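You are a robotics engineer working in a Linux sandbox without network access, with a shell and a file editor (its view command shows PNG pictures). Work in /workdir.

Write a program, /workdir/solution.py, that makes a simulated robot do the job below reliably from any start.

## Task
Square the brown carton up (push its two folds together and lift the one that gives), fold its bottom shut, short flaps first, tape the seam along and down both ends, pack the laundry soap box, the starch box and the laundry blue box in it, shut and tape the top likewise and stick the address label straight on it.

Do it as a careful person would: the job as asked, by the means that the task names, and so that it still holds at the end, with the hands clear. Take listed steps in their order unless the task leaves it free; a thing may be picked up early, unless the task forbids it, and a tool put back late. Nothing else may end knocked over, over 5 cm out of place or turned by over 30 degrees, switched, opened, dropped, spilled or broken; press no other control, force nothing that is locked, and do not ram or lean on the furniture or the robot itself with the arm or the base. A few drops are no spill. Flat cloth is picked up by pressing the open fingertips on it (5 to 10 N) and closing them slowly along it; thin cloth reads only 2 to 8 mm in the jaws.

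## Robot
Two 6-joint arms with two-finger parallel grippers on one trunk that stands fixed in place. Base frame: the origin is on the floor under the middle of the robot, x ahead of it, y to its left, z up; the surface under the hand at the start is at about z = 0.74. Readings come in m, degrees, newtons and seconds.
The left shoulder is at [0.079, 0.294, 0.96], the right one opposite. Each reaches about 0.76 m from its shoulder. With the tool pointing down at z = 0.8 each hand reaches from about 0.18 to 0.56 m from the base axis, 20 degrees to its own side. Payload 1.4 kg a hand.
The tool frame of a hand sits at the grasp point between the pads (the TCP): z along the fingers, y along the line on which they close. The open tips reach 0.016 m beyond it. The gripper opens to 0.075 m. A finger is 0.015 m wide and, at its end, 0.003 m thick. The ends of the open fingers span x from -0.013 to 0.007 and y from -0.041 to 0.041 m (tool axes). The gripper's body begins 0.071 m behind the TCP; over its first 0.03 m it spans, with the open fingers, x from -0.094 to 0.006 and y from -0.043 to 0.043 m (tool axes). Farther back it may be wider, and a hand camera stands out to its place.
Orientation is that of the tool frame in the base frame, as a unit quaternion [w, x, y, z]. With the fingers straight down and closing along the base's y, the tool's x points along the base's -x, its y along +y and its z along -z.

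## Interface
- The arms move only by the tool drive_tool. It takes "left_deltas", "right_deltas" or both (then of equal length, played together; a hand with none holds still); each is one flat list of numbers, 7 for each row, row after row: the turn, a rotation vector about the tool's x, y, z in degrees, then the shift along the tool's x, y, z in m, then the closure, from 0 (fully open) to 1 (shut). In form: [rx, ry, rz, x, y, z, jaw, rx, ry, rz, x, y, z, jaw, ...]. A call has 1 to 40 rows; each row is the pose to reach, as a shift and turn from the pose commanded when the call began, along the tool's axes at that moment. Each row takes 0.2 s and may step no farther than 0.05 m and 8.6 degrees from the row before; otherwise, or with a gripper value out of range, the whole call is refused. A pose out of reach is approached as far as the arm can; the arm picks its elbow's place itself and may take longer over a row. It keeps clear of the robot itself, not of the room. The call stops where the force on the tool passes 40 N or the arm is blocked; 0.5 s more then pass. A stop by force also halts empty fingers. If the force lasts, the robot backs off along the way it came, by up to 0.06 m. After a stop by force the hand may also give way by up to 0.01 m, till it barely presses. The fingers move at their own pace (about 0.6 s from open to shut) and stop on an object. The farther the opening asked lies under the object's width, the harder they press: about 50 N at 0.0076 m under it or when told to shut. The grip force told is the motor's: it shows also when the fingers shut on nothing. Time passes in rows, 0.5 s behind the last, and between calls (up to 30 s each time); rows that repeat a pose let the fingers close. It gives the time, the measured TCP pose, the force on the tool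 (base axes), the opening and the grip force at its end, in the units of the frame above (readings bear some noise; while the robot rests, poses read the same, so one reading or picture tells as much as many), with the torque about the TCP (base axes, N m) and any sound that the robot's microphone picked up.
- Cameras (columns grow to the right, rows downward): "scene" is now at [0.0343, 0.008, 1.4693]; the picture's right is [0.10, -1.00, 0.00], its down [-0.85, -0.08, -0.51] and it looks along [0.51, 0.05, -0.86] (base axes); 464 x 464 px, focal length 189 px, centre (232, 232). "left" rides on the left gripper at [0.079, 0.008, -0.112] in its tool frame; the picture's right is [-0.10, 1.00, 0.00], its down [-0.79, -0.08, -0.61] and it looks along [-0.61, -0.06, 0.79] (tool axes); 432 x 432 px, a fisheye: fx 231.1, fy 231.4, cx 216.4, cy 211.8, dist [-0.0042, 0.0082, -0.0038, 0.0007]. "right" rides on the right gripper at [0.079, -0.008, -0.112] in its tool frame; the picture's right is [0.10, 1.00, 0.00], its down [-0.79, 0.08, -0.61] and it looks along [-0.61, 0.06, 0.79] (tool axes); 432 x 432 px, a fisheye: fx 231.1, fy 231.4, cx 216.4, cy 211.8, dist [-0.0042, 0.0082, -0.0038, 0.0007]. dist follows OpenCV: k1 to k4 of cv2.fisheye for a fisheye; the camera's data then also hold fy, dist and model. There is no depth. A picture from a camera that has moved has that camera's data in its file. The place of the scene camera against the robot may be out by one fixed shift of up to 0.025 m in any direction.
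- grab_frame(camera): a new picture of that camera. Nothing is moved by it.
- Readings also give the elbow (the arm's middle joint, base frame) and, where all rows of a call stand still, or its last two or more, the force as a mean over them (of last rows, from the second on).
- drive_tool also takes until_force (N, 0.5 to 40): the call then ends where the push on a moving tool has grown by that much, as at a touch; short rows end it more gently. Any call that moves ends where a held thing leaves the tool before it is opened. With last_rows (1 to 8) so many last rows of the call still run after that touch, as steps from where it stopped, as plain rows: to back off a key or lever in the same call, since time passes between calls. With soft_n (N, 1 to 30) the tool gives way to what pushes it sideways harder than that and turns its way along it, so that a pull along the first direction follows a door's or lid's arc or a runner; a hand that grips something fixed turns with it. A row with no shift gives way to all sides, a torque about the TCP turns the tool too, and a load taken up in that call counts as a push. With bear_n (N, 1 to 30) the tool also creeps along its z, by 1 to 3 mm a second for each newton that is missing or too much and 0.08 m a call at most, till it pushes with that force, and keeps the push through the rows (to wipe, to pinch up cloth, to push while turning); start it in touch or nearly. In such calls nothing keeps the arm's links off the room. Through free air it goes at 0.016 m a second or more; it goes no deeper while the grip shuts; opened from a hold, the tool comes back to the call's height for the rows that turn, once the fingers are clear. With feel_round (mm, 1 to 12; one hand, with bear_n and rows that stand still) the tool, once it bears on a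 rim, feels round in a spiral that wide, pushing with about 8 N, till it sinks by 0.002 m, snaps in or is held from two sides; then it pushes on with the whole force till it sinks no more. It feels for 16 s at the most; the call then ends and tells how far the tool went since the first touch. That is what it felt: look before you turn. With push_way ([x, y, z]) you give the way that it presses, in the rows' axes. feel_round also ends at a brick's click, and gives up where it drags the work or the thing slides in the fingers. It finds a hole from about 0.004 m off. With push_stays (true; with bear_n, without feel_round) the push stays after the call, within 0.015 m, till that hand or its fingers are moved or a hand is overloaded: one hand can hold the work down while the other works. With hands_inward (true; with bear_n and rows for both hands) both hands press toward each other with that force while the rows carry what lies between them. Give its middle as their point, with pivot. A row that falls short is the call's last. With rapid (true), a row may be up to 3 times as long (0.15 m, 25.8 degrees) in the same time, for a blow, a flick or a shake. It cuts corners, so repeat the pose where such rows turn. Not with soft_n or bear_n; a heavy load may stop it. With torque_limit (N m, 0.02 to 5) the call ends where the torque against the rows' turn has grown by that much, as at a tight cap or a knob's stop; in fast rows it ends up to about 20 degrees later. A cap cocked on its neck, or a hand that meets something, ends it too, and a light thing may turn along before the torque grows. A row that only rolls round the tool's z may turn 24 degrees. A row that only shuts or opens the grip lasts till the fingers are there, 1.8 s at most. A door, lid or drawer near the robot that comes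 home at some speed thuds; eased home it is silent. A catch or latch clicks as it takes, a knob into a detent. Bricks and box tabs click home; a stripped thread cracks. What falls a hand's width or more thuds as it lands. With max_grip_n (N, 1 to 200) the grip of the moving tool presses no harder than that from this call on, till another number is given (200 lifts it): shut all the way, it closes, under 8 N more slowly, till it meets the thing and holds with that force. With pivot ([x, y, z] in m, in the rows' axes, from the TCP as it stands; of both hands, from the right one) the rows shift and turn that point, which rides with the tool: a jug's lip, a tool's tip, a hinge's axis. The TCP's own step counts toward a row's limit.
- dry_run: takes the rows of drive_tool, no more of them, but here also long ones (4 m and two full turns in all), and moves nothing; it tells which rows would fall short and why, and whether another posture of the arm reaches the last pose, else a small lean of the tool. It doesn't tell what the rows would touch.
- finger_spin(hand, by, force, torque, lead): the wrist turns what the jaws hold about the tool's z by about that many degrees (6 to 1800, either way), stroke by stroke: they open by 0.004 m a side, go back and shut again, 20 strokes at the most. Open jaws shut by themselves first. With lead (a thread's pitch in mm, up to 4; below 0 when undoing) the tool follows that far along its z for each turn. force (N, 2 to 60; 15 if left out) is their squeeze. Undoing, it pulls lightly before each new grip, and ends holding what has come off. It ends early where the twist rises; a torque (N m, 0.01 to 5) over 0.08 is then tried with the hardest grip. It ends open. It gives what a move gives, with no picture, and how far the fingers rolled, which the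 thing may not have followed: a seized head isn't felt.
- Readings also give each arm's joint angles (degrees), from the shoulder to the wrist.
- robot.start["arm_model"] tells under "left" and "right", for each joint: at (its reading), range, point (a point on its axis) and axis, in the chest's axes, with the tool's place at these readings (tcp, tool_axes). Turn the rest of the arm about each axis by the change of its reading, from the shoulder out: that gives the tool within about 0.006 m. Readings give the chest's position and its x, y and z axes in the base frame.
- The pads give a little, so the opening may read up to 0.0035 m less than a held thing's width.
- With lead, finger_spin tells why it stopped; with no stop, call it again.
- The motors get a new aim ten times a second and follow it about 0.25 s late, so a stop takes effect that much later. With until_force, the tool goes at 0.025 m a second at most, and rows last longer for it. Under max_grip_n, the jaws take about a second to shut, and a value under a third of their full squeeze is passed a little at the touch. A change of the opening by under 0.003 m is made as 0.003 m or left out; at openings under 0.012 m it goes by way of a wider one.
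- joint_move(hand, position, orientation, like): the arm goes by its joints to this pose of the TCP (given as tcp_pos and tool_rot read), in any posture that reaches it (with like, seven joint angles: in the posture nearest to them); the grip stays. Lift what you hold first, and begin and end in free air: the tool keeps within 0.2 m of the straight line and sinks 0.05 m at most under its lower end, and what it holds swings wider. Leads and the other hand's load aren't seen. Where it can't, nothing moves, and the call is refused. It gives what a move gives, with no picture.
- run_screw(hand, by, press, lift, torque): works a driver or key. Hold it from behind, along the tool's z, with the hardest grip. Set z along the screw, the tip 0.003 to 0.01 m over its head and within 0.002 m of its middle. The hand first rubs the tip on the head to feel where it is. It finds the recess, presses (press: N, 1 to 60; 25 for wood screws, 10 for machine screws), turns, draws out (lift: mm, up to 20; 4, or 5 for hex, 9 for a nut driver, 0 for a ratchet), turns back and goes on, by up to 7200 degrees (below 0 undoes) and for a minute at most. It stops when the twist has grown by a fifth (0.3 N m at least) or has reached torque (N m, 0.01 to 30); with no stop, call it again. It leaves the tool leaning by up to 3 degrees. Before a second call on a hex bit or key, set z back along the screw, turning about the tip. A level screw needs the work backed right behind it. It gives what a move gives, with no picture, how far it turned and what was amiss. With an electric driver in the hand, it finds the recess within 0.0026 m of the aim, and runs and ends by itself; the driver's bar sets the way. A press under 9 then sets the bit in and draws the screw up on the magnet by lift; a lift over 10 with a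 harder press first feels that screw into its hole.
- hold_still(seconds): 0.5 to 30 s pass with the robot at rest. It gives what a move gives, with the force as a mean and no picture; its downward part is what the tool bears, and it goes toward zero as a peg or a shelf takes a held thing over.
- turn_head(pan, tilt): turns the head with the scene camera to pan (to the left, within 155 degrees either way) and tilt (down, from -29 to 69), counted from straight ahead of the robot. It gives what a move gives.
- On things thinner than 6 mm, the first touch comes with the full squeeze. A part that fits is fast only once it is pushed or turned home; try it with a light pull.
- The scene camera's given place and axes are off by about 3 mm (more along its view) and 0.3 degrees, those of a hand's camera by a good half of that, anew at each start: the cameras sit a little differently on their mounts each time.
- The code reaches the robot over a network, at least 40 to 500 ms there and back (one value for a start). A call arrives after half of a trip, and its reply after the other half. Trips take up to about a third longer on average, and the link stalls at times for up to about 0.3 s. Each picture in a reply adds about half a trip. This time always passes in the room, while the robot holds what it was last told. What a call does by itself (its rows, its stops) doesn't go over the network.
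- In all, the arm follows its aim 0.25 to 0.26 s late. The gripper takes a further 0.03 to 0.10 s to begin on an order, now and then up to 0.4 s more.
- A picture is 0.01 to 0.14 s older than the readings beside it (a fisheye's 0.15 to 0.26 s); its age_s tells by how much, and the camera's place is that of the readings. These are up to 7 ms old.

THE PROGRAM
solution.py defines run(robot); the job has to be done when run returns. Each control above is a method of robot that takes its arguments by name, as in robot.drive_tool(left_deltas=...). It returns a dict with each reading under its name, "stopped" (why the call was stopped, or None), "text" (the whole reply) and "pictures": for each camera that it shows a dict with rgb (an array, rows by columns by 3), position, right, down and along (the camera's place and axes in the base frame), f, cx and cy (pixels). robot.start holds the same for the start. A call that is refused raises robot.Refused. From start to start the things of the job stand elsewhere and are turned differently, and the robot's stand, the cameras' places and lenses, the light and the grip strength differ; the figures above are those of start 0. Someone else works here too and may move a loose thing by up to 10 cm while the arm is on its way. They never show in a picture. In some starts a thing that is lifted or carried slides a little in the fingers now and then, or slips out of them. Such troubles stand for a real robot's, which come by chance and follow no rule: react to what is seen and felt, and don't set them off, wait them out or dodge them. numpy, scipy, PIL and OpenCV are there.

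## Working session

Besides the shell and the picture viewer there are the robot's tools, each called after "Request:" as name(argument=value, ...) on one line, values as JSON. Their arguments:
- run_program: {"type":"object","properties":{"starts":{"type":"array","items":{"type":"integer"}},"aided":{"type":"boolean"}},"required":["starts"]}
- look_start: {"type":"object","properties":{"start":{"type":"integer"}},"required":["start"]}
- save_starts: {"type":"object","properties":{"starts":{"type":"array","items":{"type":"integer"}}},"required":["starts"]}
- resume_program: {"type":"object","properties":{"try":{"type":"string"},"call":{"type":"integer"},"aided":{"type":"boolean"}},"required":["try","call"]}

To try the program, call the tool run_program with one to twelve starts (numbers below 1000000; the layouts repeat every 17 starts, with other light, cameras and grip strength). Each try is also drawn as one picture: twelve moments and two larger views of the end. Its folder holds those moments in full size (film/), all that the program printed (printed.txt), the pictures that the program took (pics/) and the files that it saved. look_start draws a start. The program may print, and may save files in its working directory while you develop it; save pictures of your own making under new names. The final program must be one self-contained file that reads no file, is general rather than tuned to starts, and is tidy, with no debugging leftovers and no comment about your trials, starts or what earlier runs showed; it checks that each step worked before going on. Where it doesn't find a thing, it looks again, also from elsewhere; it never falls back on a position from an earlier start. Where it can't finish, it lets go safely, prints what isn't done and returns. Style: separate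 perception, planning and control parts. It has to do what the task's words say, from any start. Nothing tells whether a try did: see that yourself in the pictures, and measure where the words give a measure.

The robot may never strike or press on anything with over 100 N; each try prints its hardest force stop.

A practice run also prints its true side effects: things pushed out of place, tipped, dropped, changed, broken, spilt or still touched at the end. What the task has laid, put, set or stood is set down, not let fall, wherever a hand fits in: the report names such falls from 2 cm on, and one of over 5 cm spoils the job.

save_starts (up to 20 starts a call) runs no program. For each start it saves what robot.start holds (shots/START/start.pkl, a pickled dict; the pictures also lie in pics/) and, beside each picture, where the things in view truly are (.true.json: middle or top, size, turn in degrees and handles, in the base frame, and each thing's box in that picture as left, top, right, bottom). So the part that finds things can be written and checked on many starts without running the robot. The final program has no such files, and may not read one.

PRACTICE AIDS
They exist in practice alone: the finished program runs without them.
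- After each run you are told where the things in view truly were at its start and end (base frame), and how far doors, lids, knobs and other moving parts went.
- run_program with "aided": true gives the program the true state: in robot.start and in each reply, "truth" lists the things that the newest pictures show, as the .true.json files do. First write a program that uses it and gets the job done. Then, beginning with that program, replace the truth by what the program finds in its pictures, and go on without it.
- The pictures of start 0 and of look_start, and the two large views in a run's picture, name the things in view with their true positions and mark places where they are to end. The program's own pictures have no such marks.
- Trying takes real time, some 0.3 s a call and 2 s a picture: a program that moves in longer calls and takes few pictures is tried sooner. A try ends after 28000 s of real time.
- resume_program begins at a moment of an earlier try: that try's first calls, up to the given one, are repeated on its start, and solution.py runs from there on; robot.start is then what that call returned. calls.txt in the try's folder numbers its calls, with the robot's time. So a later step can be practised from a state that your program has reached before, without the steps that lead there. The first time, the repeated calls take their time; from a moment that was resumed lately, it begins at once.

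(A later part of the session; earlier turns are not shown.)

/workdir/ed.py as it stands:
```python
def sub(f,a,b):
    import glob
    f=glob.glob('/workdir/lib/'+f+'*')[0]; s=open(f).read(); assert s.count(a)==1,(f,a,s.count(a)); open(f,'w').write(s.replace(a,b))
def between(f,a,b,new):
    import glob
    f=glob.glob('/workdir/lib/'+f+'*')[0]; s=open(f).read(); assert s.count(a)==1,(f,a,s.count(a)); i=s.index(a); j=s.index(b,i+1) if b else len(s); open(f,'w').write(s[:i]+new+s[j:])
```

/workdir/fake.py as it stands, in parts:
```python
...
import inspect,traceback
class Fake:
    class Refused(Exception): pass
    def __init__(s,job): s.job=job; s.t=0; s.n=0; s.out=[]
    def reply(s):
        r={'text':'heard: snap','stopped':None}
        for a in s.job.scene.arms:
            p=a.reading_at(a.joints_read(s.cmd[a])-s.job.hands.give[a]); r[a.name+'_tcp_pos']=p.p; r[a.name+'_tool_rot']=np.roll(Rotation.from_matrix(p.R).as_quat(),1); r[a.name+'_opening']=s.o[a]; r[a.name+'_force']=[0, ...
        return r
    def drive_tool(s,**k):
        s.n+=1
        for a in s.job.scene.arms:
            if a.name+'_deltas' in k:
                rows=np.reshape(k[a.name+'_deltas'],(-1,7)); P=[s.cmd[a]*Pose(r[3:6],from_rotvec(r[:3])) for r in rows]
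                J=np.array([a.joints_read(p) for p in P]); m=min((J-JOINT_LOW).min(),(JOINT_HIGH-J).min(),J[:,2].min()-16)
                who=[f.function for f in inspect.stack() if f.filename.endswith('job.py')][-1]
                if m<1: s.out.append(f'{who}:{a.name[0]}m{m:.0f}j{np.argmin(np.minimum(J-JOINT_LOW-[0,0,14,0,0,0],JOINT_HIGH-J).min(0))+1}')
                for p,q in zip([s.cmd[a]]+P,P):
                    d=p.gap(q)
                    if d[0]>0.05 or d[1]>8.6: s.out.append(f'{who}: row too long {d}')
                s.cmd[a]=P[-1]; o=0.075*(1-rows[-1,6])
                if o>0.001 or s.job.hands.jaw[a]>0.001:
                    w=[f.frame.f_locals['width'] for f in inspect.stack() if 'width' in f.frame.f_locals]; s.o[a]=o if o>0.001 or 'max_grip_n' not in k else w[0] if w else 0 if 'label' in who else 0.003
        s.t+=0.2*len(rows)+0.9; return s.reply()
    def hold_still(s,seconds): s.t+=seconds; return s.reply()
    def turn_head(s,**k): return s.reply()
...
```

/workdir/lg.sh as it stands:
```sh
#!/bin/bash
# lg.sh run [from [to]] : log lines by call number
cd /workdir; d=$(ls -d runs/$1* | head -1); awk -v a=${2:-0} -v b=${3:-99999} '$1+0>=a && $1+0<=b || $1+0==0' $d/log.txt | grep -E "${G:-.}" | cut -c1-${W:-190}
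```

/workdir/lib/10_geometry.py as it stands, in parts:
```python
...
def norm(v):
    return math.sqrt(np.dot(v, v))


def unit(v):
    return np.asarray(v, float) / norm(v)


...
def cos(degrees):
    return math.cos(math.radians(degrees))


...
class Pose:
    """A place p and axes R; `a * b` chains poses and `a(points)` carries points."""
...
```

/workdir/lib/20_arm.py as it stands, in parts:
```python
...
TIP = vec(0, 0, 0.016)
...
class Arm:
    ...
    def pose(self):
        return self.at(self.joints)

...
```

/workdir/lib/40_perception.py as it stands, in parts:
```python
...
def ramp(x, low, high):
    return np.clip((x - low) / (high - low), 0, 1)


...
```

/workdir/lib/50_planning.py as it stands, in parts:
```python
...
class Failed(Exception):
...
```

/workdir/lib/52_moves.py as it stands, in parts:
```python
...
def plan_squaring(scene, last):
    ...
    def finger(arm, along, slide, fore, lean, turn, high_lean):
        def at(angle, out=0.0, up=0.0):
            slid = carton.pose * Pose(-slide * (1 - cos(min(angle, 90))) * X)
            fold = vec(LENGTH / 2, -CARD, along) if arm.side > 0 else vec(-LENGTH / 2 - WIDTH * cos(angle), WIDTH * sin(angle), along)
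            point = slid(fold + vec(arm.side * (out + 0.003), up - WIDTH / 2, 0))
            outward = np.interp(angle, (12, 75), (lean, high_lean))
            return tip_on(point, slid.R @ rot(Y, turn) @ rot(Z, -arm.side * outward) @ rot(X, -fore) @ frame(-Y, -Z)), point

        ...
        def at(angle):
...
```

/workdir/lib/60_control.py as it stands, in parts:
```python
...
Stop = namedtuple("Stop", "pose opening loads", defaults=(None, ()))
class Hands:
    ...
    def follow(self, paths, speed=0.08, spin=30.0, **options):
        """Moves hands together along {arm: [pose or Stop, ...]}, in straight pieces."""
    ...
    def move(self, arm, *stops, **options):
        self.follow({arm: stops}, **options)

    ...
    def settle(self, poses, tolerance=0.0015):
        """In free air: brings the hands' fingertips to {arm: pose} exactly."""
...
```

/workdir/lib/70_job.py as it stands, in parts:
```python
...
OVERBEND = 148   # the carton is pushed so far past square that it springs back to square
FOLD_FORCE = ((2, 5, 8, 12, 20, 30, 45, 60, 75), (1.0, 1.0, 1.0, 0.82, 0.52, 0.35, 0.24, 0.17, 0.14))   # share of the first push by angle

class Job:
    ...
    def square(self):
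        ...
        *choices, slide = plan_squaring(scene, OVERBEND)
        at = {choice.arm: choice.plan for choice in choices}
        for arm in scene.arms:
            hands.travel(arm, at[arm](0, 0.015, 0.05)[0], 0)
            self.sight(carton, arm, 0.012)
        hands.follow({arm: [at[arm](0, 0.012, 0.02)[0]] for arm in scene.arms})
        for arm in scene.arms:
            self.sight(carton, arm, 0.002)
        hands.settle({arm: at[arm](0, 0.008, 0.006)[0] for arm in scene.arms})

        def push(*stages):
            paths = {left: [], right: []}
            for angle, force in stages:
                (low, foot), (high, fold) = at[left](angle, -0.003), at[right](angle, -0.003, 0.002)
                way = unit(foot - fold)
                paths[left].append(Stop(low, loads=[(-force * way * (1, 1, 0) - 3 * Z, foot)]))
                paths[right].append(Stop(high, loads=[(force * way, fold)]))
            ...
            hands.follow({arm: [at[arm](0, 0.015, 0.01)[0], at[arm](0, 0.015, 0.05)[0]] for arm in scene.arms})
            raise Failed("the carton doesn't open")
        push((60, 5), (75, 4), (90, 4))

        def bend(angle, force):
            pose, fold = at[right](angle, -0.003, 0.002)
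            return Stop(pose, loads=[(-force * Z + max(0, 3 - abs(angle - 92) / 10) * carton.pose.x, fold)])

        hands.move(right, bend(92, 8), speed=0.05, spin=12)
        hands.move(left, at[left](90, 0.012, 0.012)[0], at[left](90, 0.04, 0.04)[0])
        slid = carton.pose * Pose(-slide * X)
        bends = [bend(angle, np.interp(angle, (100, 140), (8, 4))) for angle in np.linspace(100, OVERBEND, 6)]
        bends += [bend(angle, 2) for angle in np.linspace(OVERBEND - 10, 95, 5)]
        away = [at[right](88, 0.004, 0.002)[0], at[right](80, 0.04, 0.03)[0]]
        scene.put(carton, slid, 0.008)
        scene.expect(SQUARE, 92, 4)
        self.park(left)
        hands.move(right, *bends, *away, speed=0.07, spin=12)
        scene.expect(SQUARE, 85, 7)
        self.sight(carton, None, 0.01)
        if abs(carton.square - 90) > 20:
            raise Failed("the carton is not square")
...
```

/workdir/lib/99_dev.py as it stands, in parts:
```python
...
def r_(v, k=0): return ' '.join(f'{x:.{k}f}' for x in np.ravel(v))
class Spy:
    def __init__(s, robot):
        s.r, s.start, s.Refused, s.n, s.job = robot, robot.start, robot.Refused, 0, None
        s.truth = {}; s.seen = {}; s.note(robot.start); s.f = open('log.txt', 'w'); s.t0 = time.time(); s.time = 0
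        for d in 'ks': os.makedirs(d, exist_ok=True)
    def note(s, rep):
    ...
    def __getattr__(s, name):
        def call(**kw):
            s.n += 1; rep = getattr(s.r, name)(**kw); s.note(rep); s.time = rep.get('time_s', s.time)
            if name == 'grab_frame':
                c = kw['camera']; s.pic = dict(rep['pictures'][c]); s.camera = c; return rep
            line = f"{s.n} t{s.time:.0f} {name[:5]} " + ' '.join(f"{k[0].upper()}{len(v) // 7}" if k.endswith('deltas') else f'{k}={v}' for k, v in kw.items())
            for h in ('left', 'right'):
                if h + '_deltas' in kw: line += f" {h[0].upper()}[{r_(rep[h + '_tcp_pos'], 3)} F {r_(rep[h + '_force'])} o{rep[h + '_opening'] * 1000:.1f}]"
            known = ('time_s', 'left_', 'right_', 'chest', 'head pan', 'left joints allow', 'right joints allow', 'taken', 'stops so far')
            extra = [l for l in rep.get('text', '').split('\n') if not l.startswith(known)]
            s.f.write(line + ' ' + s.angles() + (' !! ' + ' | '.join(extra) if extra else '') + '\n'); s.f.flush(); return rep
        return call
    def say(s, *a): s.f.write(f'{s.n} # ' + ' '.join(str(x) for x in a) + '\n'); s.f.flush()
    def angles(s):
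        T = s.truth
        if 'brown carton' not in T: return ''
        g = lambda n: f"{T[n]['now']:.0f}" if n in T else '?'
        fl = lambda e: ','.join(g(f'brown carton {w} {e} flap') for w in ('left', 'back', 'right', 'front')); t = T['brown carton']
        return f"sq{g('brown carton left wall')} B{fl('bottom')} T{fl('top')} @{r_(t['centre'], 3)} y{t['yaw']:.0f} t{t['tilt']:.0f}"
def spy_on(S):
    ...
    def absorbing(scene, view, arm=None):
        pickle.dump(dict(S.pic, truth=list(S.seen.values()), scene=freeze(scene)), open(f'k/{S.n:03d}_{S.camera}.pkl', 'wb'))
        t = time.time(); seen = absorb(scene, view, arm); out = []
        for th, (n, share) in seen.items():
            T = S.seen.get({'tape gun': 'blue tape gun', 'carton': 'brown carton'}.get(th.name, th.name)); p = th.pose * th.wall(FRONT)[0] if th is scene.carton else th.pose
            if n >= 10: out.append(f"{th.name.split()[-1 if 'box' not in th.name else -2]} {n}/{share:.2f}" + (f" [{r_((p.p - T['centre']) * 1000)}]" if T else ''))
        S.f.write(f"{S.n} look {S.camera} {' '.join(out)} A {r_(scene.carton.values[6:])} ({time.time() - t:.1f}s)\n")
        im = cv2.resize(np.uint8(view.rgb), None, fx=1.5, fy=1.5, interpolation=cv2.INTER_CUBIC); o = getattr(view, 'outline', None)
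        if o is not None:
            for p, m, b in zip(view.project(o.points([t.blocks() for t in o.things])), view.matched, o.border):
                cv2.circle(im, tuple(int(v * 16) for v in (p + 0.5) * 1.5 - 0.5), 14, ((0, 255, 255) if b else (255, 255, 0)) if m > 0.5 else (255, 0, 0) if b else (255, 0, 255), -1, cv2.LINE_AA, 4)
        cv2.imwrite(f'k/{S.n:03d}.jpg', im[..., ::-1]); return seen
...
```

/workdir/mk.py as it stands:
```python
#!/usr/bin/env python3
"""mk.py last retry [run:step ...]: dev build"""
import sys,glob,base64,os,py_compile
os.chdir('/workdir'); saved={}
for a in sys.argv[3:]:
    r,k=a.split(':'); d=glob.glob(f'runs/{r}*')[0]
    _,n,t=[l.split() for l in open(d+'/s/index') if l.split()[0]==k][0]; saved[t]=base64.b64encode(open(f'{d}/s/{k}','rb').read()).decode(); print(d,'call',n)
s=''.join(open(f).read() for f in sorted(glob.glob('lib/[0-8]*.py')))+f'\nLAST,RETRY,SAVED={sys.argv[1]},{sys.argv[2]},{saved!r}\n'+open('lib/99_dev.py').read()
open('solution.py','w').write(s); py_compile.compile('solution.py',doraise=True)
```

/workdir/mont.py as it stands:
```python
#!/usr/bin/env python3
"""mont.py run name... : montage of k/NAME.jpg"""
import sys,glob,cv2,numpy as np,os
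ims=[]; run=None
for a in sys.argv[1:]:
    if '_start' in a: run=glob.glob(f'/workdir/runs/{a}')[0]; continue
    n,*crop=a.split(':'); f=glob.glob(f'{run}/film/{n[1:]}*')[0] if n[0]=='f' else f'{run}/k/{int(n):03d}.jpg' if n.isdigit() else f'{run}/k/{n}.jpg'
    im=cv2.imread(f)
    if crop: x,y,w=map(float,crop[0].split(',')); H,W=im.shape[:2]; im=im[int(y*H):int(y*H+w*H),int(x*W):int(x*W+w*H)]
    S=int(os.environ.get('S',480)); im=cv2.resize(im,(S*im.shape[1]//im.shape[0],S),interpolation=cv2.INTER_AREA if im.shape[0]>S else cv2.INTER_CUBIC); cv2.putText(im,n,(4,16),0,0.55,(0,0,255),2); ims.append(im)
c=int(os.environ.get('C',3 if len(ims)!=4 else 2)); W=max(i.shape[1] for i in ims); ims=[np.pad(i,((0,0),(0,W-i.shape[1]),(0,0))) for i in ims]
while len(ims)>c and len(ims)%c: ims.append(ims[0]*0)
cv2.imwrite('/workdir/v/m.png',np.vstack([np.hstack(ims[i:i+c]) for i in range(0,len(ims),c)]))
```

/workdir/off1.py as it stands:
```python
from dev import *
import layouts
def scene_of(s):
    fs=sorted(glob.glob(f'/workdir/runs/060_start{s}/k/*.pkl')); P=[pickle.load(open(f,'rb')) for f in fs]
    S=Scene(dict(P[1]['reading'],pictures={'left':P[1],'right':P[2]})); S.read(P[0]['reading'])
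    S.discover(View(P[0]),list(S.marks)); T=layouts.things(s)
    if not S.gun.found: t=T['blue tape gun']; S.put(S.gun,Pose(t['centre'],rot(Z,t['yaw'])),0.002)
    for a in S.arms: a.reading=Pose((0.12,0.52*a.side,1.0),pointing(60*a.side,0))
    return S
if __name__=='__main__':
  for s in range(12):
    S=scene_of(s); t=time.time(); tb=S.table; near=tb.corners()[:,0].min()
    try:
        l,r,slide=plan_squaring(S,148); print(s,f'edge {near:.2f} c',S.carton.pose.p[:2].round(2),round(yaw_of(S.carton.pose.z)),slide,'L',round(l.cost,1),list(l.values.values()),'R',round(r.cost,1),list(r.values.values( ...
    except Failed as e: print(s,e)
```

```bash
cd /workdir; W=230 ./lg.sh 061_start0 | sed 's/B0,0,[0?],0 T0,0,[0?],0//; s/A 2 0 0 0 0 0 0 0 0//'; for s in 9 12 14; do W=200 ./lg.sh 061_start$s 20 | grep -v look| sed 's/B[-0,?]* T[-0,?]*//' | tail -9; done
```

```text
0 # ===== 0 find the things real 0
1 t3 drive L11 L[0.120 0.521 1.000 F 1 1 1 o74.9] sq2  @0.445 -0.088 0.742 y-88 t0
2 t7 drive R14 R[0.121 -0.521 1.000 F -1 -2 0 o74.9] sq2  @0.445 -0.088 0.742 y-88 t0
3 t8 turn_ pan=-10 tilt=50 sq2  @0.445 -0.088 0.742 y-88 t0
4 look scene leaflet 80/0.93 gun 54/0.76 carton 59/0.92 [0 7 -0] feeder 53/0.92 soap 40/0.88 [-2 7 0] starch 38/0.89 [-1 8 0] blue 30/0.91 [-2 6 0]  (0.1s)
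4 # ===== 1 get the tape gun ready real 10
4 # plan_gun_move right c0.9 tilt=15 (0s)
5 t12 drive R10 R[0.416 -0.471 0.837 F -2 1 1 o50.0] sq2  @0.445 -0.088 0.742 y-88 t0
6 look right leaflet 113/0.91 gun 165/0.75 [2 4 0] carton 76/0.80 [-0 7 -0] A 2 0 0 0 -0 0 0 -0 0 (0.2s)
7 t14 drive R3 R[0.424 -0.476 0.799 F -3 1 0 o50.0] sq2 B0,0,-0,0 T0,0,-0,0 @0.445 -0.088 0.742 y-88 t0
8 look right leaflet 67/0.91 gun 149/0.75 [3 4 0] carton 70/0.77 [0 7 -0] A 2 0 -0 0 -0 0 0 -0 0 (0.2s)
9 t16 drive R2 R[0.425 -0.476 0.795 F -1 0 2 o50.0] sq2 B0,0,-0,0 T0,0,-0,0 @0.445 -0.088 0.742 y-88 t0
10 t17 drive R3 R[0.434 -0.476 0.765 F -3 0 0 o50.0] sq2 B0,0,-0,0 T0,0,-0,0 @0.445 -0.088 0.742 y-88 t0
11 t19 drive R1 max_grip_n=200 R[0.435 -0.476 0.765 F 0 -0 4 o21.7] sq2 B0,0,-0,0 T0,0,-0,0 @0.445 -0.088 0.742 y-88 t0
12 t21 drive R6 R[0.437 -0.478 0.824 F 1 -0 -6 o21.7] sq2 B0,0,-0,0 T0,0,-0,0 @0.445 -0.088 0.742 y-88 t0
13 look right leaflet 114/0.93 gun 76/0.76 [3 4 2] carton 71/0.72 [0 7 -0] A 2 -0 0 0 0 0 0 0 0 (0.1s)
14 t23 drive R5 R[0.460 -0.629 0.818 F -5 3 -4 o21.7] sq2 B0,0,-0,0 T0,0,-0,0 @0.445 -0.088 0.742 y-88 t0
15 look right leaflet 76/0.91 gun 76/0.67 [5 3 1] carton 61/0.74 [-0 7 -0] feeder 31/0.77 starch 32/0.63 [-1 8 -0] A 2 -0 0 0 0 -0 -0 -0 0 (0.2s)
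16 t25 drive R4 R[0.458 -0.624 0.779 F -3 2 -4 o21.7] sq2 B0,0,-0,0 T0,0,-0,0 @0.445 -0.088 0.742 y-88 t0
17 t27 drive R4 R[0.455 -0.623 0.766 F 2 -4 8 o21.7] sq2 B0,0,-0,0 T0,0,-0,0 @0.445 -0.088 0.742 y-88 t0
18 t28 drive R1 max_grip_n=200 R[0.456 -0.624 0.761 F -2 2 0 o46.9] sq2 B0,0,-0,0 T0,0,-0,0 @0.445 -0.088 0.742 y-88 t0
19 t29 drive R4 R[0.441 -0.631 0.827 F 3 -2 -0 o46.9] sq2 B0,0,-0,0 T0,0,-0,0 @0.445 -0.088 0.742 y-88 t0
20 look right leaflet 39/0.91 gun 147/0.77 [5 2 0] carton 61/0.71 [0 7 -0] feeder 40/0.69 starch 37/0.52 [0 8 -0] A 2 -0 0 0 0 -0 0 -0 0 (0.2s)
20 # ===== 2 square the carton up real 44
20 # plan_squaring left c0.3 fore=15 turn=0 lean=30 high_lean=35 right c0.0 fore=15 turn=0 lean=10 high_lean=35 (0s)
21 t36 drive L25 L[0.435 0.045 0.808 F -1 1 -0 o0.0] sq2 B0,0,-0,0 T0,0,-0,0 @0.445 -0.088 0.742 y-88 t0
22 look left leaflet 80/0.93 gun 45/0.46 [5 -1 0] carton 94/0.92 [0 6 -1] feeder 81/0.92 [-3 8 1] starch 38/0.63 [-1 8 -0] A 2 -0 0 0 0 -0 -0 -0 -0 (0.3s)
23 t39 drive R10 R[0.446 -0.345 0.804 F 3 0 -1 o0.0] sq2 B0,0,-0,0 T0,0,-0,0 @0.445 -0.088 0.742 y-88 t0
24 look right leaflet 121/0.92 gun 77/0.61 carton 90/0.92 [-1 3 -1] starch 23/0.70 [-0 8 -0] A 2 -0 0 0 0 -0 -0 -0 -0 (0.2s)
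25 t41 drive L3 R3 L[0.431 0.025 0.784 F 0 1 2 o0.0] R[0.450 -0.345 0.779 F -2 0 1 o0.0] sq2 B0,0,-0,0 T0,0,-0,0 @0.445 -0.088 0.742 y-88 t0
26 look left leaflet 85/0.93 gun 27/0.32 carton 93/0.90 [-0 6 -1] feeder 59/0.84 [-3 8 1] starch 31/0.69 [-0 8 -0] A 2 -0 0 0 0 -0 -0 -0 -0 (0.2s)
27 look right leaflet 94/0.89 gun 74/0.57 carton 83/0.90 [-1 5 -1] starch 13/0.74 [-1 8 -0] A 2 -0 0 0 0 -0 -0 -0 -0 (0.1s)
28 t44 drive L3 R3 L[0.436 0.021 0.770 F -2 1 1 o0.0] R[0.449 -0.342 0.763 F 0 0 1 o0.0] sq2 B0,0,-0,0 T0,0,-0,0 @0.445 -0.088 0.742 y-88 t0
29 t45 drive L2 L[0.433 0.022 0.768 F 2 -1 -2 o0.0] sq2 B0,0,-0,0 T0,0,-0,0 @0.445 -0.088 0.742 y-88 t0
30 t46 drive L2 L[0.433 0.022 0.771 F 3 -1 -1 o0.0] sq2 B0,0,-0,0 T0,0,-0,0 @0.445 -0.088 0.742 y-88 t0
31 t48 drive L6 R6 L[0.431 0.011 0.764 F -3 9 2 o0.0] R[0.449 -0.328 0.759 F 3 -8 -0 o0.0] sq2 B0,0,-0,0 T0,0,-0,0 @0.446 -0.087 0.742 y-88 t0
32 t49 drive L4 R4 L[0.431 0.009 0.766 F 0 14 1 o0.0] R[0.449 -0.326 0.763 F 0 -14 -1 o0.0] sq2 B0,0,-0,0 T0,0,-0,0 @0.446 -0.087 0.743 y-88 t1
33 t51 drive L4 R4 L[0.431 0.007 0.767 F 2 17 0 o0.0] R[0.449 -0.323 0.765 F 0 -18 -1 o0.0] sq2 B0,0,-0,0 T0,0,-0,0 @0.446 -0.087 0.744 y-88 t1
34 t52 drive L3 R3 L[0.431 0.006 0.767 F -1 23 0 o0.0] R[0.450 -0.322 0.767 F 1 -22 -1 o0.0] sq5 B0,0,-0,0 T0,0,-0,0 @0.447 -0.087 0.742 y-88 t0
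35 t54 drive L3 R3 L[0.431 0.004 0.768 F -3 27 0 o0.0] R[0.449 -0.321 0.768 F 2 -24 0 o0.0] sq6 B0,0,-0,0 T0,0,-0,0 @0.447 -0.087 0.742 y-88 t0
36 t57 drive L14 R14 L[0.434 -0.006 0.764 F -2 10 4 o0.0] R[0.446 -0.309 0.852 F 1 -6 -0 o0.0] sq46 B0,0,-0,0 T0,0,-0,0 @0.448 -0.105 0.742 y-89 t0
37 t59 drive L9 R9 L[0.436 -0.018 0.764 F 2 2 3 o0.0] R[0.448 -0.291 0.879 F 1 -4 2 o0.0] sq58 B0,0,-0,0 T0,0,-0,0 @0.450 -0.119 0.750 y-90 t4 !! stopped in row 7 (left hand): the force on the tool passed its limit at 40 N (the re
37 # FAILED Failed('a move was stopped: stopped in row 7 (left hand): the force on the tool passed its limit at 40 N (the readings are from after the stop); the commanded pose is now the measured one') 
21 t32 drive L18 L[0.389 0.078 0.803 F 0 0 1 o0.0] sq2  @0.389 -0.046 0.742 y-104 t0
23 t35 drive R11 R[0.333 -0.305 0.807 F 1 -1 0 o0.0] sq2  @0.389 -0.046 0.742 y-104 t0
25 t36 drive L3 R3 L[0.401 0.063 0.782 F -1 0 2 o0.0] R[0.329 -0.299 0.780 F 1 0 1 o0.0] sq2  @0.389 -0.046 0.742 y-104 t0
28 t38 drive L3 R3 L[0.400 0.058 0.768 F -1 0 2 o0.0] R[0.331 -0.296 0.763 F -0 -0 2 o0.0] sq2  @0.389 -0.046 0.742 y-104 t0
29 t39 drive R2 R[0.332 -0.294 0.764 F -1 -0 0 o0.0] sq2  @0.389 -0.046 0.742 y-104 t0
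30 t41 drive L7 R7 L[0.393 0.050 0.761 F -12 17 20 o0.0] R[0.333 -0.284 0.760 F -1 -8 0 o0.0] sq2  @0.389 -0.046 0.742 y-104 t0
31 t42 drive L4 R4 L[0.394 0.047 0.763 F -14 24 20 o0.0] R[0.334 -0.283 0.765 F -3 -14 -2 o0.0] sq2  @0.389 -0.046 0.742 y-104 t0
32 t44 drive L4 R4 L[0.397 0.050 0.765 F -0 0 4 o6.0] R[0.330 -0.289 0.766 F -1 -2 -1 o0.0] sq2  @0.389 -0.046 0.742 y-104 t0 !! stopped in row 4 (left hand): the force on the tool 
32 # FAILED Failed('a move was stopped: stopped in row 4 (left hand): the force on the tool passed its limit at 40 N (the readings are from after the stop); the commanded pose is now the measured one'
25 t40 drive L4 R4 L[0.459 -0.070 0.780 F 1 0 1 o0.0] R[0.466 -0.433 0.782 F 0 0 1 o0.0] sq2  @0.470 -0.180 0.742 y-90 t0
28 t42 drive L3 R3 L[0.461 -0.072 0.766 F 1 -0 0 o0.0] R[0.465 -0.429 0.764 F -1 -0 1 o0.0] sq2  @0.470 -0.180 0.742 y-90 t0
29 t45 drive L7 R7 L[0.457 -0.079 0.761 F -3 11 13 o0.0] R[0.465 -0.414 0.762 F -2 -6 0 o0.0] sq2  @0.471 -0.176 0.742 y-90 t0
30 t46 drive L5 R5 L[0.457 -0.082 0.762 F -5 20 8 o0.0] R[0.465 -0.411 0.765 F -0 -13 -0 o0.0] sq2  @0.471 -0.176 0.743 y-90 t1
31 t48 drive L4 R4 L[0.457 -0.085 0.763 F -4 25 6 o0.0] R[0.464 -0.410 0.766 F -0 -20 -1 o0.0] sq2  @0.471 -0.177 0.744 y-90 t1
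32 t49 drive L3 R3 L[0.457 -0.087 0.764 F -3 27 5 o0.0] R[0.465 -0.408 0.770 F -1 -23 2 o0.0] sq6  @0.471 -0.177 0.742 y-90 t0
33 t50 drive L3 R3 L[0.457 -0.088 0.765 F -0 28 4 o0.0] R[0.465 -0.407 0.769 F 0 -28 1 o0.0] sq6  @0.471 -0.178 0.742 y-90 t0
34 t54 drive L16 R16 L[0.459 -0.078 0.760 F -2 2 5 o0.0] R[0.465 -0.400 0.853 F 0 -3 1 o0.0] sq25  @0.471 -0.179 0.754 y-91 t7 !! stopped in row 16 (left hand): the force on the too
34 # FAILED Failed('a move was stopped: stopped in row 16 (left hand): the force on the tool passed its limit at 40 N (the readings are from after the stop); the commanded pose is now the measured one
25 t40 drive L4 R4 L[0.301 -0.053 0.781 F 0 0 1 o0.0] R[0.398 -0.414 0.777 F -0 -0 3 o0.0] sq2  @0.337 -0.164 0.742 y-75 t0
28 t42 drive L3 R3 L[0.305 -0.058 0.763 F -1 2 1 o0.0] R[0.397 -0.413 0.761 F -0 0 1 o0.0] sq2  @0.337 -0.164 0.742 y-75 t0
29 t43 drive L2 R2 L[0.306 -0.060 0.764 F -2 2 1 o0.0] R[0.395 -0.410 0.761 F 4 -2 -2 o0.0] sq2  @0.337 -0.164 0.742 y-75 t0
30 t44 drive L2 R2 L[0.305 -0.060 0.765 F 1 -1 0 o0.0] R[0.396 -0.412 0.762 F 0 1 -1 o0.0] sq2  @0.337 -0.164 0.742 y-75 t0
31 t47 drive L7 R7 L[0.305 -0.064 0.761 F -3 12 10 o0.0] R[0.389 -0.395 0.763 F -0 -3 -1 o0.0] sq2  @0.335 -0.157 0.743 y-75 t1
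32 t48 drive L5 R5 L[0.306 -0.065 0.762 F -4 20 9 o0.0] R[0.389 -0.392 0.765 F 2 -11 -0 o0.0] sq2  @0.335 -0.157 0.744 y-75 t1
33 t50 drive L4 R4 L[0.307 -0.067 0.763 F -8 24 7 o0.0] R[0.387 -0.390 0.767 F 5 -18 -1 o0.0] sq2  @0.335 -0.157 0.744 y-76 t1
34 t51 drive L3 R3 L[0.306 -0.063 0.762 F 1 0 -0 o0.0] R[0.390 -0.396 0.769 F 0 -1 0 o0.0] sq2  @0.335 -0.158 0.742 y-76 t0 !! stopped in row 3 (left hand): the arm was blocked (ha
34 # FAILED Failed('a move was stopped: stopped in row 3 (left hand): the arm was blocked (hand on something outside); the commanded pose is now the measured one') 
```

```bash
cd /workdir; python3 - <<'E'
from ed import *
sub('52','slid = carton.pose * Pose(-slide * (1 - cos(min(angle, 90))) * X)','slid = carton.pose * Pose(-slide * ramp(angle, 30, 85) * X)')
between('70','        hands.settle({arm: at[arm](0, 0.008, 0.006)','        hands.move(right, bend(92','''        hands.settle({arm: at[arm](0, 0.007, 0.008)[0] for arm in scene.arms}, 0.002)

        def stop(arm, angle, force, down=0.0):
            """The left finger stands on the table till the carton gives; the right one closes the gap to it."""
            low = at[left](angle, 0.006, np.interp(angle, (12, 28, 75, 90), (0, 0.009, 0.009, 0.003)))
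            high = at[right](angle, -0.012, 0.003)
            way = unit(low[1] - high[1])
            if arm is left:
                return Stop(low[0], loads=[(-force * way * (1, 1, 0) - 2 * (angle < 10) * Z, low[1])])
            return Stop(high[0], loads=[(force * way - down * Z, high[1])])

        def push(*stages):
            hands.follow({arm: [stop(arm, *stage) for stage in stages] for arm in scene.arms}, speed=0.06, spin=15)
            return norm(left.pose(TIP) - right.pose(TIP))

        hands.follow({left: [stop(left, 0, 0)], right: [at[right](0, 0.005, 0.003)[0]]})
        SPY.say('touch', left.pose(TIP) - at[left](0, 0.006)[0](TIP))  # DEV
        for force in (26, 30):
            span = push((0, 0), (1, 7))
            if span - push(*((angle, force * share) for angle, share in zip(*FOLD_FORCE))) > 0.012:
                break
            push((20, 7), (0, 7), (0, 0))
        else:
            hands.follow({arm: [at[arm](0, 0.015, 0.01)[0], at[arm](0, 0.015, 0.05)[0]] for arm in scene.arms})
            raise Failed("the carton doesn't open")
        SPY.say('span', span - norm(left.pose(TIP) - right.pose(TIP)))  # DEV
        push((60, 5), (75, 4), (85, 4), (90, 4))

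        def bend(angle, down):
            return stop(right, angle, max(0, 3 - abs(angle - 92) / 10), down)

''')
sub('70','FOLD_FORCE = ((2, 5, 8, 12, 20, 30, 45, 60, 75), (1.0, 1.0, 1.0, 0.82, 0.52, 0.35, 0.24, 0.17, 0.14))   # share of the first push by angle',
'FOLD_FORCE = ((3, 5, 6, 8, 12, 20, 30, 45), (0.5, 0.9, 1.0, 1.0, 0.8, 0.52, 0.35, 0.25))   # angles and the share of the full push')
sub('70','''at[left](90, 0.012, 0.012)[0], at[left](90, 0.04, 0.04)[0])''','''at[left](90, 0.02, 0.01)[0], at[left](90, 0.04, 0.04)[0])''')
sub('70','''        slid = carton.pose * Pose(-slide * X)
''','''        slid = carton.pose * Pose((0.009 - slide) * X)
''')
sub('70','at[right](88, 0.004, 0.002)[0]','at[right](88, -0.004, 0.003)[0]')
sub('99',"            s.f.write(line + ' ' + s.angles() +","            a = s.angles(); a, s.was = ' '.join(x for x in a.split('|') if x not in getattr(s, 'was', ())), a.split('|')\n            s.f.write(line + ' ' + a +")
sub('99',"""f"sq{g('brown carton left wall')} B{fl('bottom')} T{fl('top')} @{r_(t['centre'], 3)} y{t['yaw']:.0f} t{t['tilt']:.0f}\"""","""f"sq{g('brown carton left wall')}|B{fl('bottom')}|T{fl('top')}|@{r_(t['centre'], 3)} y{t['yaw']:.0f} t{t['tilt']:.0f}".replace('-0,', '0,').replace(',-0', ',0')""")
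sub('99',"""if n >= 10: out.append(""","""if n >= 10 and (share < 0.5 or th.holder or th is scene.carton or np.linalg.norm(p.p - view.pose.p) < 0.26): out.append(""")
sub('99',"A {r_(scene.carton.values[6:])} ({time.time() - t:.1f}s)","A {r_(scene.carton.values[6:]).replace('-0', '0')}")
E
./mk.py 6 0 061_start0:2 061_start9:2 061_start12:2 061_start14:2
```

```text
runs/061_start0 call 20
runs/061_start9 call 20
runs/061_start12 call 20
runs/061_start14 call 20
```

Request:
resume_program(try="061_start14", call=20, aided=true)

```text
start 14: the program ran to its end; ended at 35 s after 4 calls; force stops 0; side effects: none; picture: runs/062_start14/film.png
truly, at the start (base frame, m): brown carton middle [0.337, -0.164, 0.742], turned -75.0 degrees; laundry soap box middle [0.468, 0.249, 0.755], turned -4.0 degrees; brown carton inside top [0.296, -0.175, 0.813], turned -75.0 degrees; starch box middle [0.333, 0.058, 0.758], turned 55.0 degrees; laundry blue box middle [0.322, 0.25, 0.757], turned -122.0 degrees; address label middle [0.505, 0.065, 0.815], turned -85.0 degrees; brown carton left wall middle [0.329, -0.135, 0.748], turned to 2.0 degrees (shut 90.0, open 0.0); brown carton left top flap middle [0.406, -0.114, 0.748], turned to 0.0 degrees (shut 90.0, open 0.0); brown carton front top flap middle [0.418, -0.142, 0.742], turned to 0.0 degrees (shut 90.0, open 0.0); brown carton left bottom flap middle [0.252, -0.156, 0.748], turned to 0.0 degrees (shut 90.0, open 0.0); brown carton front bottom flap middle [0.256, -0.186, 0.742], turned to 0.0 degrees (shut 90.0, open 0.0); brown carton back wall middle [0.373, -0.299, 0.751], turned to 178.0 degrees (shut 90.0, open 0.0); brown carton back top flap middle [0.454, -0.278, 0.751], turned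 to 0.0 degrees (shut 90.0, open 0.0); brown carton back bottom flap middle [0.292, -0.321, 0.751], turned to 0.0 degrees (shut 90.0, open 0.0); label feeder middle [0.531, 0.067, 0.777], turned -85.0 degrees; blue tape gun middle [0.438, -0.503, 0.769], turned 5.0 degrees
truly, at the end (base frame, m): laundry soap box middle [0.468, 0.249, 0.755], turned -4.0 degrees; brown carton inside top [0.296, -0.175, 0.813], turned -75.0 degrees; starch box middle [0.333, 0.058, 0.758], turned 55.0 degrees; laundry blue box middle [0.322, 0.25, 0.757], turned -122.0 degrees; address label middle [0.505, 0.065, 0.815], turned -85.0 degrees; brown carton left top flap middle [0.406, -0.114, 0.748], turned to 0.0 degrees (shut 90.0, open 0.0); blue tape gun middle [0.442, -0.571, 0.769], turned 30.0 degrees; brown carton front top flap middle [0.418, -0.142, 0.742], turned to 0.0 degrees (shut 90.0, open 0.0); label feeder middle [0.531, 0.067, 0.777], turned -85.0 degrees; brown carton left wall middle [0.329, -0.135, 0.748], turned to 2.0 degrees (shut 90.0, open 0.0); brown carton back top flap middle [0.454, -0.278, 0.751], turned to 0.0 degrees (shut 90.0, open 0.0); brown carton left bottom flap middle [0.252, -0.156, 0.748], turned to 0.0 degrees (shut 90.0, open 0.0); brown carton right top flap middle [0.458, -0.308, 0.744], turned to -0.0 degrees (shut 90.0, open 0.0); brown carton front bottom flap middle [0.256, -0.186, 0.742], turned to 0.0 degrees (shut 90.0, open 0.0); leaflet middle [0.746, -0.155, 0.873], turned -84.0 degrees; brown carton back wall middle [0.373, -0.299, 0.751], turned to 178.0 degrees (shut 90.0, open 0.0)
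truly, parts that move: brown carton left wall turns from 90 (shut) to 0 (open) degrees: 2 at the start, 2 to 2 on the way, 2 at the end; brown carton left top flap turns from 90 (shut) to 0 (open) degrees: 0 at the start, 0 to 0 on the way, 0 at the end; brown carton front top flap turns from 90 (shut) to 0 (open) degrees: 0 at the start, 0 to 0 on the way, 0 at the end; brown carton left bottom flap turns from 90 (shut) to 0 (open) degrees: 0 at the start, 0 to 0 on the way, 0 at the end; brown carton front bottom flap turns from 90 (shut) to 0 (open) degrees: 0 at the start, 0 to 0 on the way, 0 at the end; brown carton back wall turns from 90 (shut) to 0 (open) degrees: 178 at the start, 178 to 178 on the way, 178 at the end; brown carton back top flap turns from 90 (shut) to 0 (open) degrees: 0 at the start, 0 to 0 on the way, 0 at the end; brown carton back bottom flap turns from 90 (shut) to 0 (open) degrees: 0 at the start, 0 to 0 on the way, 0 at the end
FAILED 2 square the carton up argument of type 'function' is not iterable
```

```bash
cd /workdir; ./lg.sh 062 28 | sed 's/ drive//'
```

```text
  File "solution.py", line 1921, in run
    try: job.attempt(step) if RETRY else step()
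                                         ~~~~^^
  File "solution.py", line 1708, in square
    hands.travel(arm, at[arm](0, 0.015, 0.05)[0], 0)
    ~~~~~~~~~~~~^^^^^^^^^^^^^^^^^^^^^^^^^^^^^^^^^^^^
  File "solution.py", line 1598, in travel
    self.play({arm: rows + rows[-1:]})
    ~~~~~~~~~^^^^^^^^^^^^^^^^^^^^^^^^^
  File "solution.py", line 1898, in playing
    before = {arm: arm.joints for arm in rows}; play(hands, rows, **options)
                                                ~~~~^^^^^^^^^^^^^^^^^^^^^^^^
  File "solution.py", line 1531, in play
    reply = self.call("drive_tool", **deltas, **options)
  File "solution.py", line 1505, in call
    reply = getattr(self.robot, name)(**arguments)
  File "solution.py", line 1873, in call
    a = s.angles(); a, s.was = ' '.join(x for x in a.split('|') if x not in getattr(s, 'was', ())), a.split('|')
                               ~~~~~~~~^^^^^^^^^^^^^^^^^^^^^^^^^^^^^^^^^^^^^^^^^^^^^^^^^^^^^^^^^^^
  File "solution.py", line 1873, in <genexpr>
    a = s.angles(); a, s.was = ' '.join(x for x in a.split('|') if x not in getattr(s, 'was', ())), a.split('|')
                                                                   ^^^^^^^^^^^^^^^^^^^^^^^^^^^^^^
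TypeError: argument of type 'function' is not iterable
```

```bash
cd /workdir; python3 - <<'E'
from ed import *
sub('99',"getattr(s, 'was', ())","s.was")
sub('99',"s.time = 0\n","s.time = 0; s.was = ()\n")
E
./mk.py 6 0 061_start0:2 061_start9:2 061_start12:2 061_start14:2 >/dev/null; sed -i 's/^class Fake:/class SPY:\n    say=staticmethod(lambda *a:0)\nimport dev; dev.SPY=SPY\nclass Fake:/' fake.py; python3 fake.py 0
```

```text
0 sim 182 calls 54 real 3 
```

Request:
resume_program(try="061_start14", call=20, aided=true)

```text
start 14: the program ran to its end; ended at 36 s after 5 calls; force stops 0; side effects: none; picture: runs/063_start14/film.png
truly, at the start (base frame, m): brown carton middle [0.337, -0.164, 0.742], turned -75.0 degrees; laundry soap box middle [0.468, 0.249, 0.755], turned -4.0 degrees; brown carton inside top [0.296, -0.175, 0.813], turned -75.0 degrees; starch box middle [0.333, 0.058, 0.758], turned 55.0 degrees; laundry blue box middle [0.322, 0.25, 0.757], turned -122.0 degrees; address label middle [0.505, 0.065, 0.815], turned -85.0 degrees; brown carton left wall middle [0.329, -0.135, 0.748], turned to 2.0 degrees (shut 90.0, open 0.0); brown carton left top flap middle [0.406, -0.114, 0.748], turned to 0.0 degrees (shut 90.0, open 0.0); brown carton front top flap middle [0.418, -0.142, 0.742], turned to 0.0 degrees (shut 90.0, open 0.0); brown carton left bottom flap middle [0.252, -0.156, 0.748], turned to 0.0 degrees (shut 90.0, open 0.0); brown carton front bottom flap middle [0.256, -0.186, 0.742], turned to 0.0 degrees (shut 90.0, open 0.0); brown carton back wall middle [0.373, -0.299, 0.751], turned to 178.0 degrees (shut 90.0, open 0.0); brown carton back top flap middle [0.454, -0.278, 0.751], turned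 to 0.0 degrees (shut 90.0, open 0.0); brown carton back bottom flap middle [0.292, -0.321, 0.751], turned to 0.0 degrees (shut 90.0, open 0.0); label feeder middle [0.531, 0.067, 0.777], turned -85.0 degrees; blue tape gun middle [0.438, -0.503, 0.769], turned 5.0 degrees
truly, at the end (base frame, m): laundry soap box middle [0.468, 0.249, 0.755], turned -4.0 degrees; brown carton inside top [0.296, -0.175, 0.813], turned -75.0 degrees; starch box middle [0.333, 0.058, 0.758], turned 55.0 degrees; laundry blue box middle [0.322, 0.25, 0.757], turned -122.0 degrees; address label middle [0.505, 0.065, 0.815], turned -85.0 degrees; blue tape gun middle [0.442, -0.571, 0.769], turned 30.0 degrees; brown carton left top flap middle [0.406, -0.114, 0.748], turned to 0.0 degrees (shut 90.0, open 0.0); brown carton front top flap middle [0.418, -0.142, 0.742], turned to 0.0 degrees (shut 90.0, open 0.0); label feeder middle [0.531, 0.067, 0.777], turned -85.0 degrees; brown carton left wall middle [0.329, -0.135, 0.748], turned to 2.0 degrees (shut 90.0, open 0.0); brown carton back top flap middle [0.454, -0.278, 0.751], turned to 0.0 degrees (shut 90.0, open 0.0); brown carton left bottom flap middle [0.252, -0.156, 0.748], turned to 0.0 degrees (shut 90.0, open 0.0); brown carton right top flap middle [0.458, -0.308, 0.744], turned to -0.0 degrees (shut 90.0, open 0.0); brown carton front bottom flap middle [0.256, -0.186, 0.742], turned to 0.0 degrees (shut 90.0, open 0.0); leaflet middle [0.746, -0.155, 0.873], turned -84.0 degrees; brown carton back wall middle [0.373, -0.299, 0.751], turned to 178.0 degrees (shut 90.0, open 0.0)
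truly, parts that move: brown carton left wall turns from 90 (shut) to 0 (open) degrees: 2 at the start, 2 to 2 on the way, 2 at the end; brown carton left top flap turns from 90 (shut) to 0 (open) degrees: 0 at the start, 0 to 0 on the way, 0 at the end; brown carton front top flap turns from 90 (shut) to 0 (open) degrees: 0 at the start, 0 to 0 on the way, 0 at the end; brown carton left bottom flap turns from 90 (shut) to 0 (open) degrees: 0 at the start, 0 to 0 on the way, 0 at the end; brown carton front bottom flap turns from 90 (shut) to 0 (open) degrees: 0 at the start, 0 to 0 on the way, 0 at the end; brown carton back wall turns from 90 (shut) to 0 (open) degrees: 178 at the start, 178 to 178 on the way, 178 at the end; brown carton back top flap turns from 90 (shut) to 0 (open) degrees: 0 at the start, 0 to 0 on the way, 0 at the end; brown carton back bottom flap turns from 90 (shut) to 0 (open) degrees: 0 at the start, 0 to 0 on the way, 0 at the end
FAILED 2 square the carton up the carton is not where it should be
```

```bash
cd /workdir; ./lg.sh 063 28 | sed 's/ drive//'
```

```text
(no output)
```

```bash
cd /workdir; ./lg.sh 063; ./lg.sh 061_start14 20 24; ./mont.py 063_start14 22 061_start14 22
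```

```text
20 # ===== 2 square the carton up real 0
20 # plan_squaring left c2.0 fore=30 turn=0 lean=20 high_lean=35 right c0.0 fore=15 turn=0 lean=10 high_lean=35 (0s)
21 t35 drive L29 L[0.483 -0.059 0.810 F 0 -0 2 o0.0] 
22 look left carton 108/0.10 A 2 0 0 0 0 0 0 0 0
22 # FAILED Failed('the carton is not where it should be') 
0 # ===== 0 find the things real 0
20 look right leaflet 15/0.68 gun 150/0.75 [15 -9 -0] carton 72/0.85 [14 -6 -0] feeder 61/0.68 soap 23/0.63 [13 -7 -0] starch 22/0.52 [16 -7 0] A 2 0 -0 0 0 0 -0 0 0 (0.2s)
20 # ===== 2 square the carton up real 43
20 # plan_squaring left c2.2 fore=0 turn=0 lean=20 high_lean=35 right c0.0 fore=15 turn=0 lean=10 high_lean=35 (0s)
21 t35 drive L27 L[0.317 -0.053 0.807 F 1 -1 1 o0.0] sq2 B0,0,-0,0 T0,0,-0,0 @0.337 -0.164 0.742 y-75 t0
22 look left leaflet 47/0.85 gun 18/0.41 [13 -8 0] carton 115/0.92 [13 -7 -1] soap 36/0.83 [13 -4 -0] starch 131/0.80 [14 -5 0] A 2 -0 -0 0 -0 0 0 0 0 (0.2s)
23 t38 drive R13 R[0.400 -0.420 0.809 F 1 -1 0 o0.0] sq2 B0,0,-0,0 T0,0,-0,0 @0.337 -0.164 0.742 y-75 t0
24 look right leaflet 52/0.93 gun 124/0.74 [13 -8 0] carton 89/0.92 [12 -5 -0] feeder 83/0.70 soap 13/0.48 [13 -4 -0] A 2 -0 0 0 -0 0 0 0 0 (0.2s)
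```

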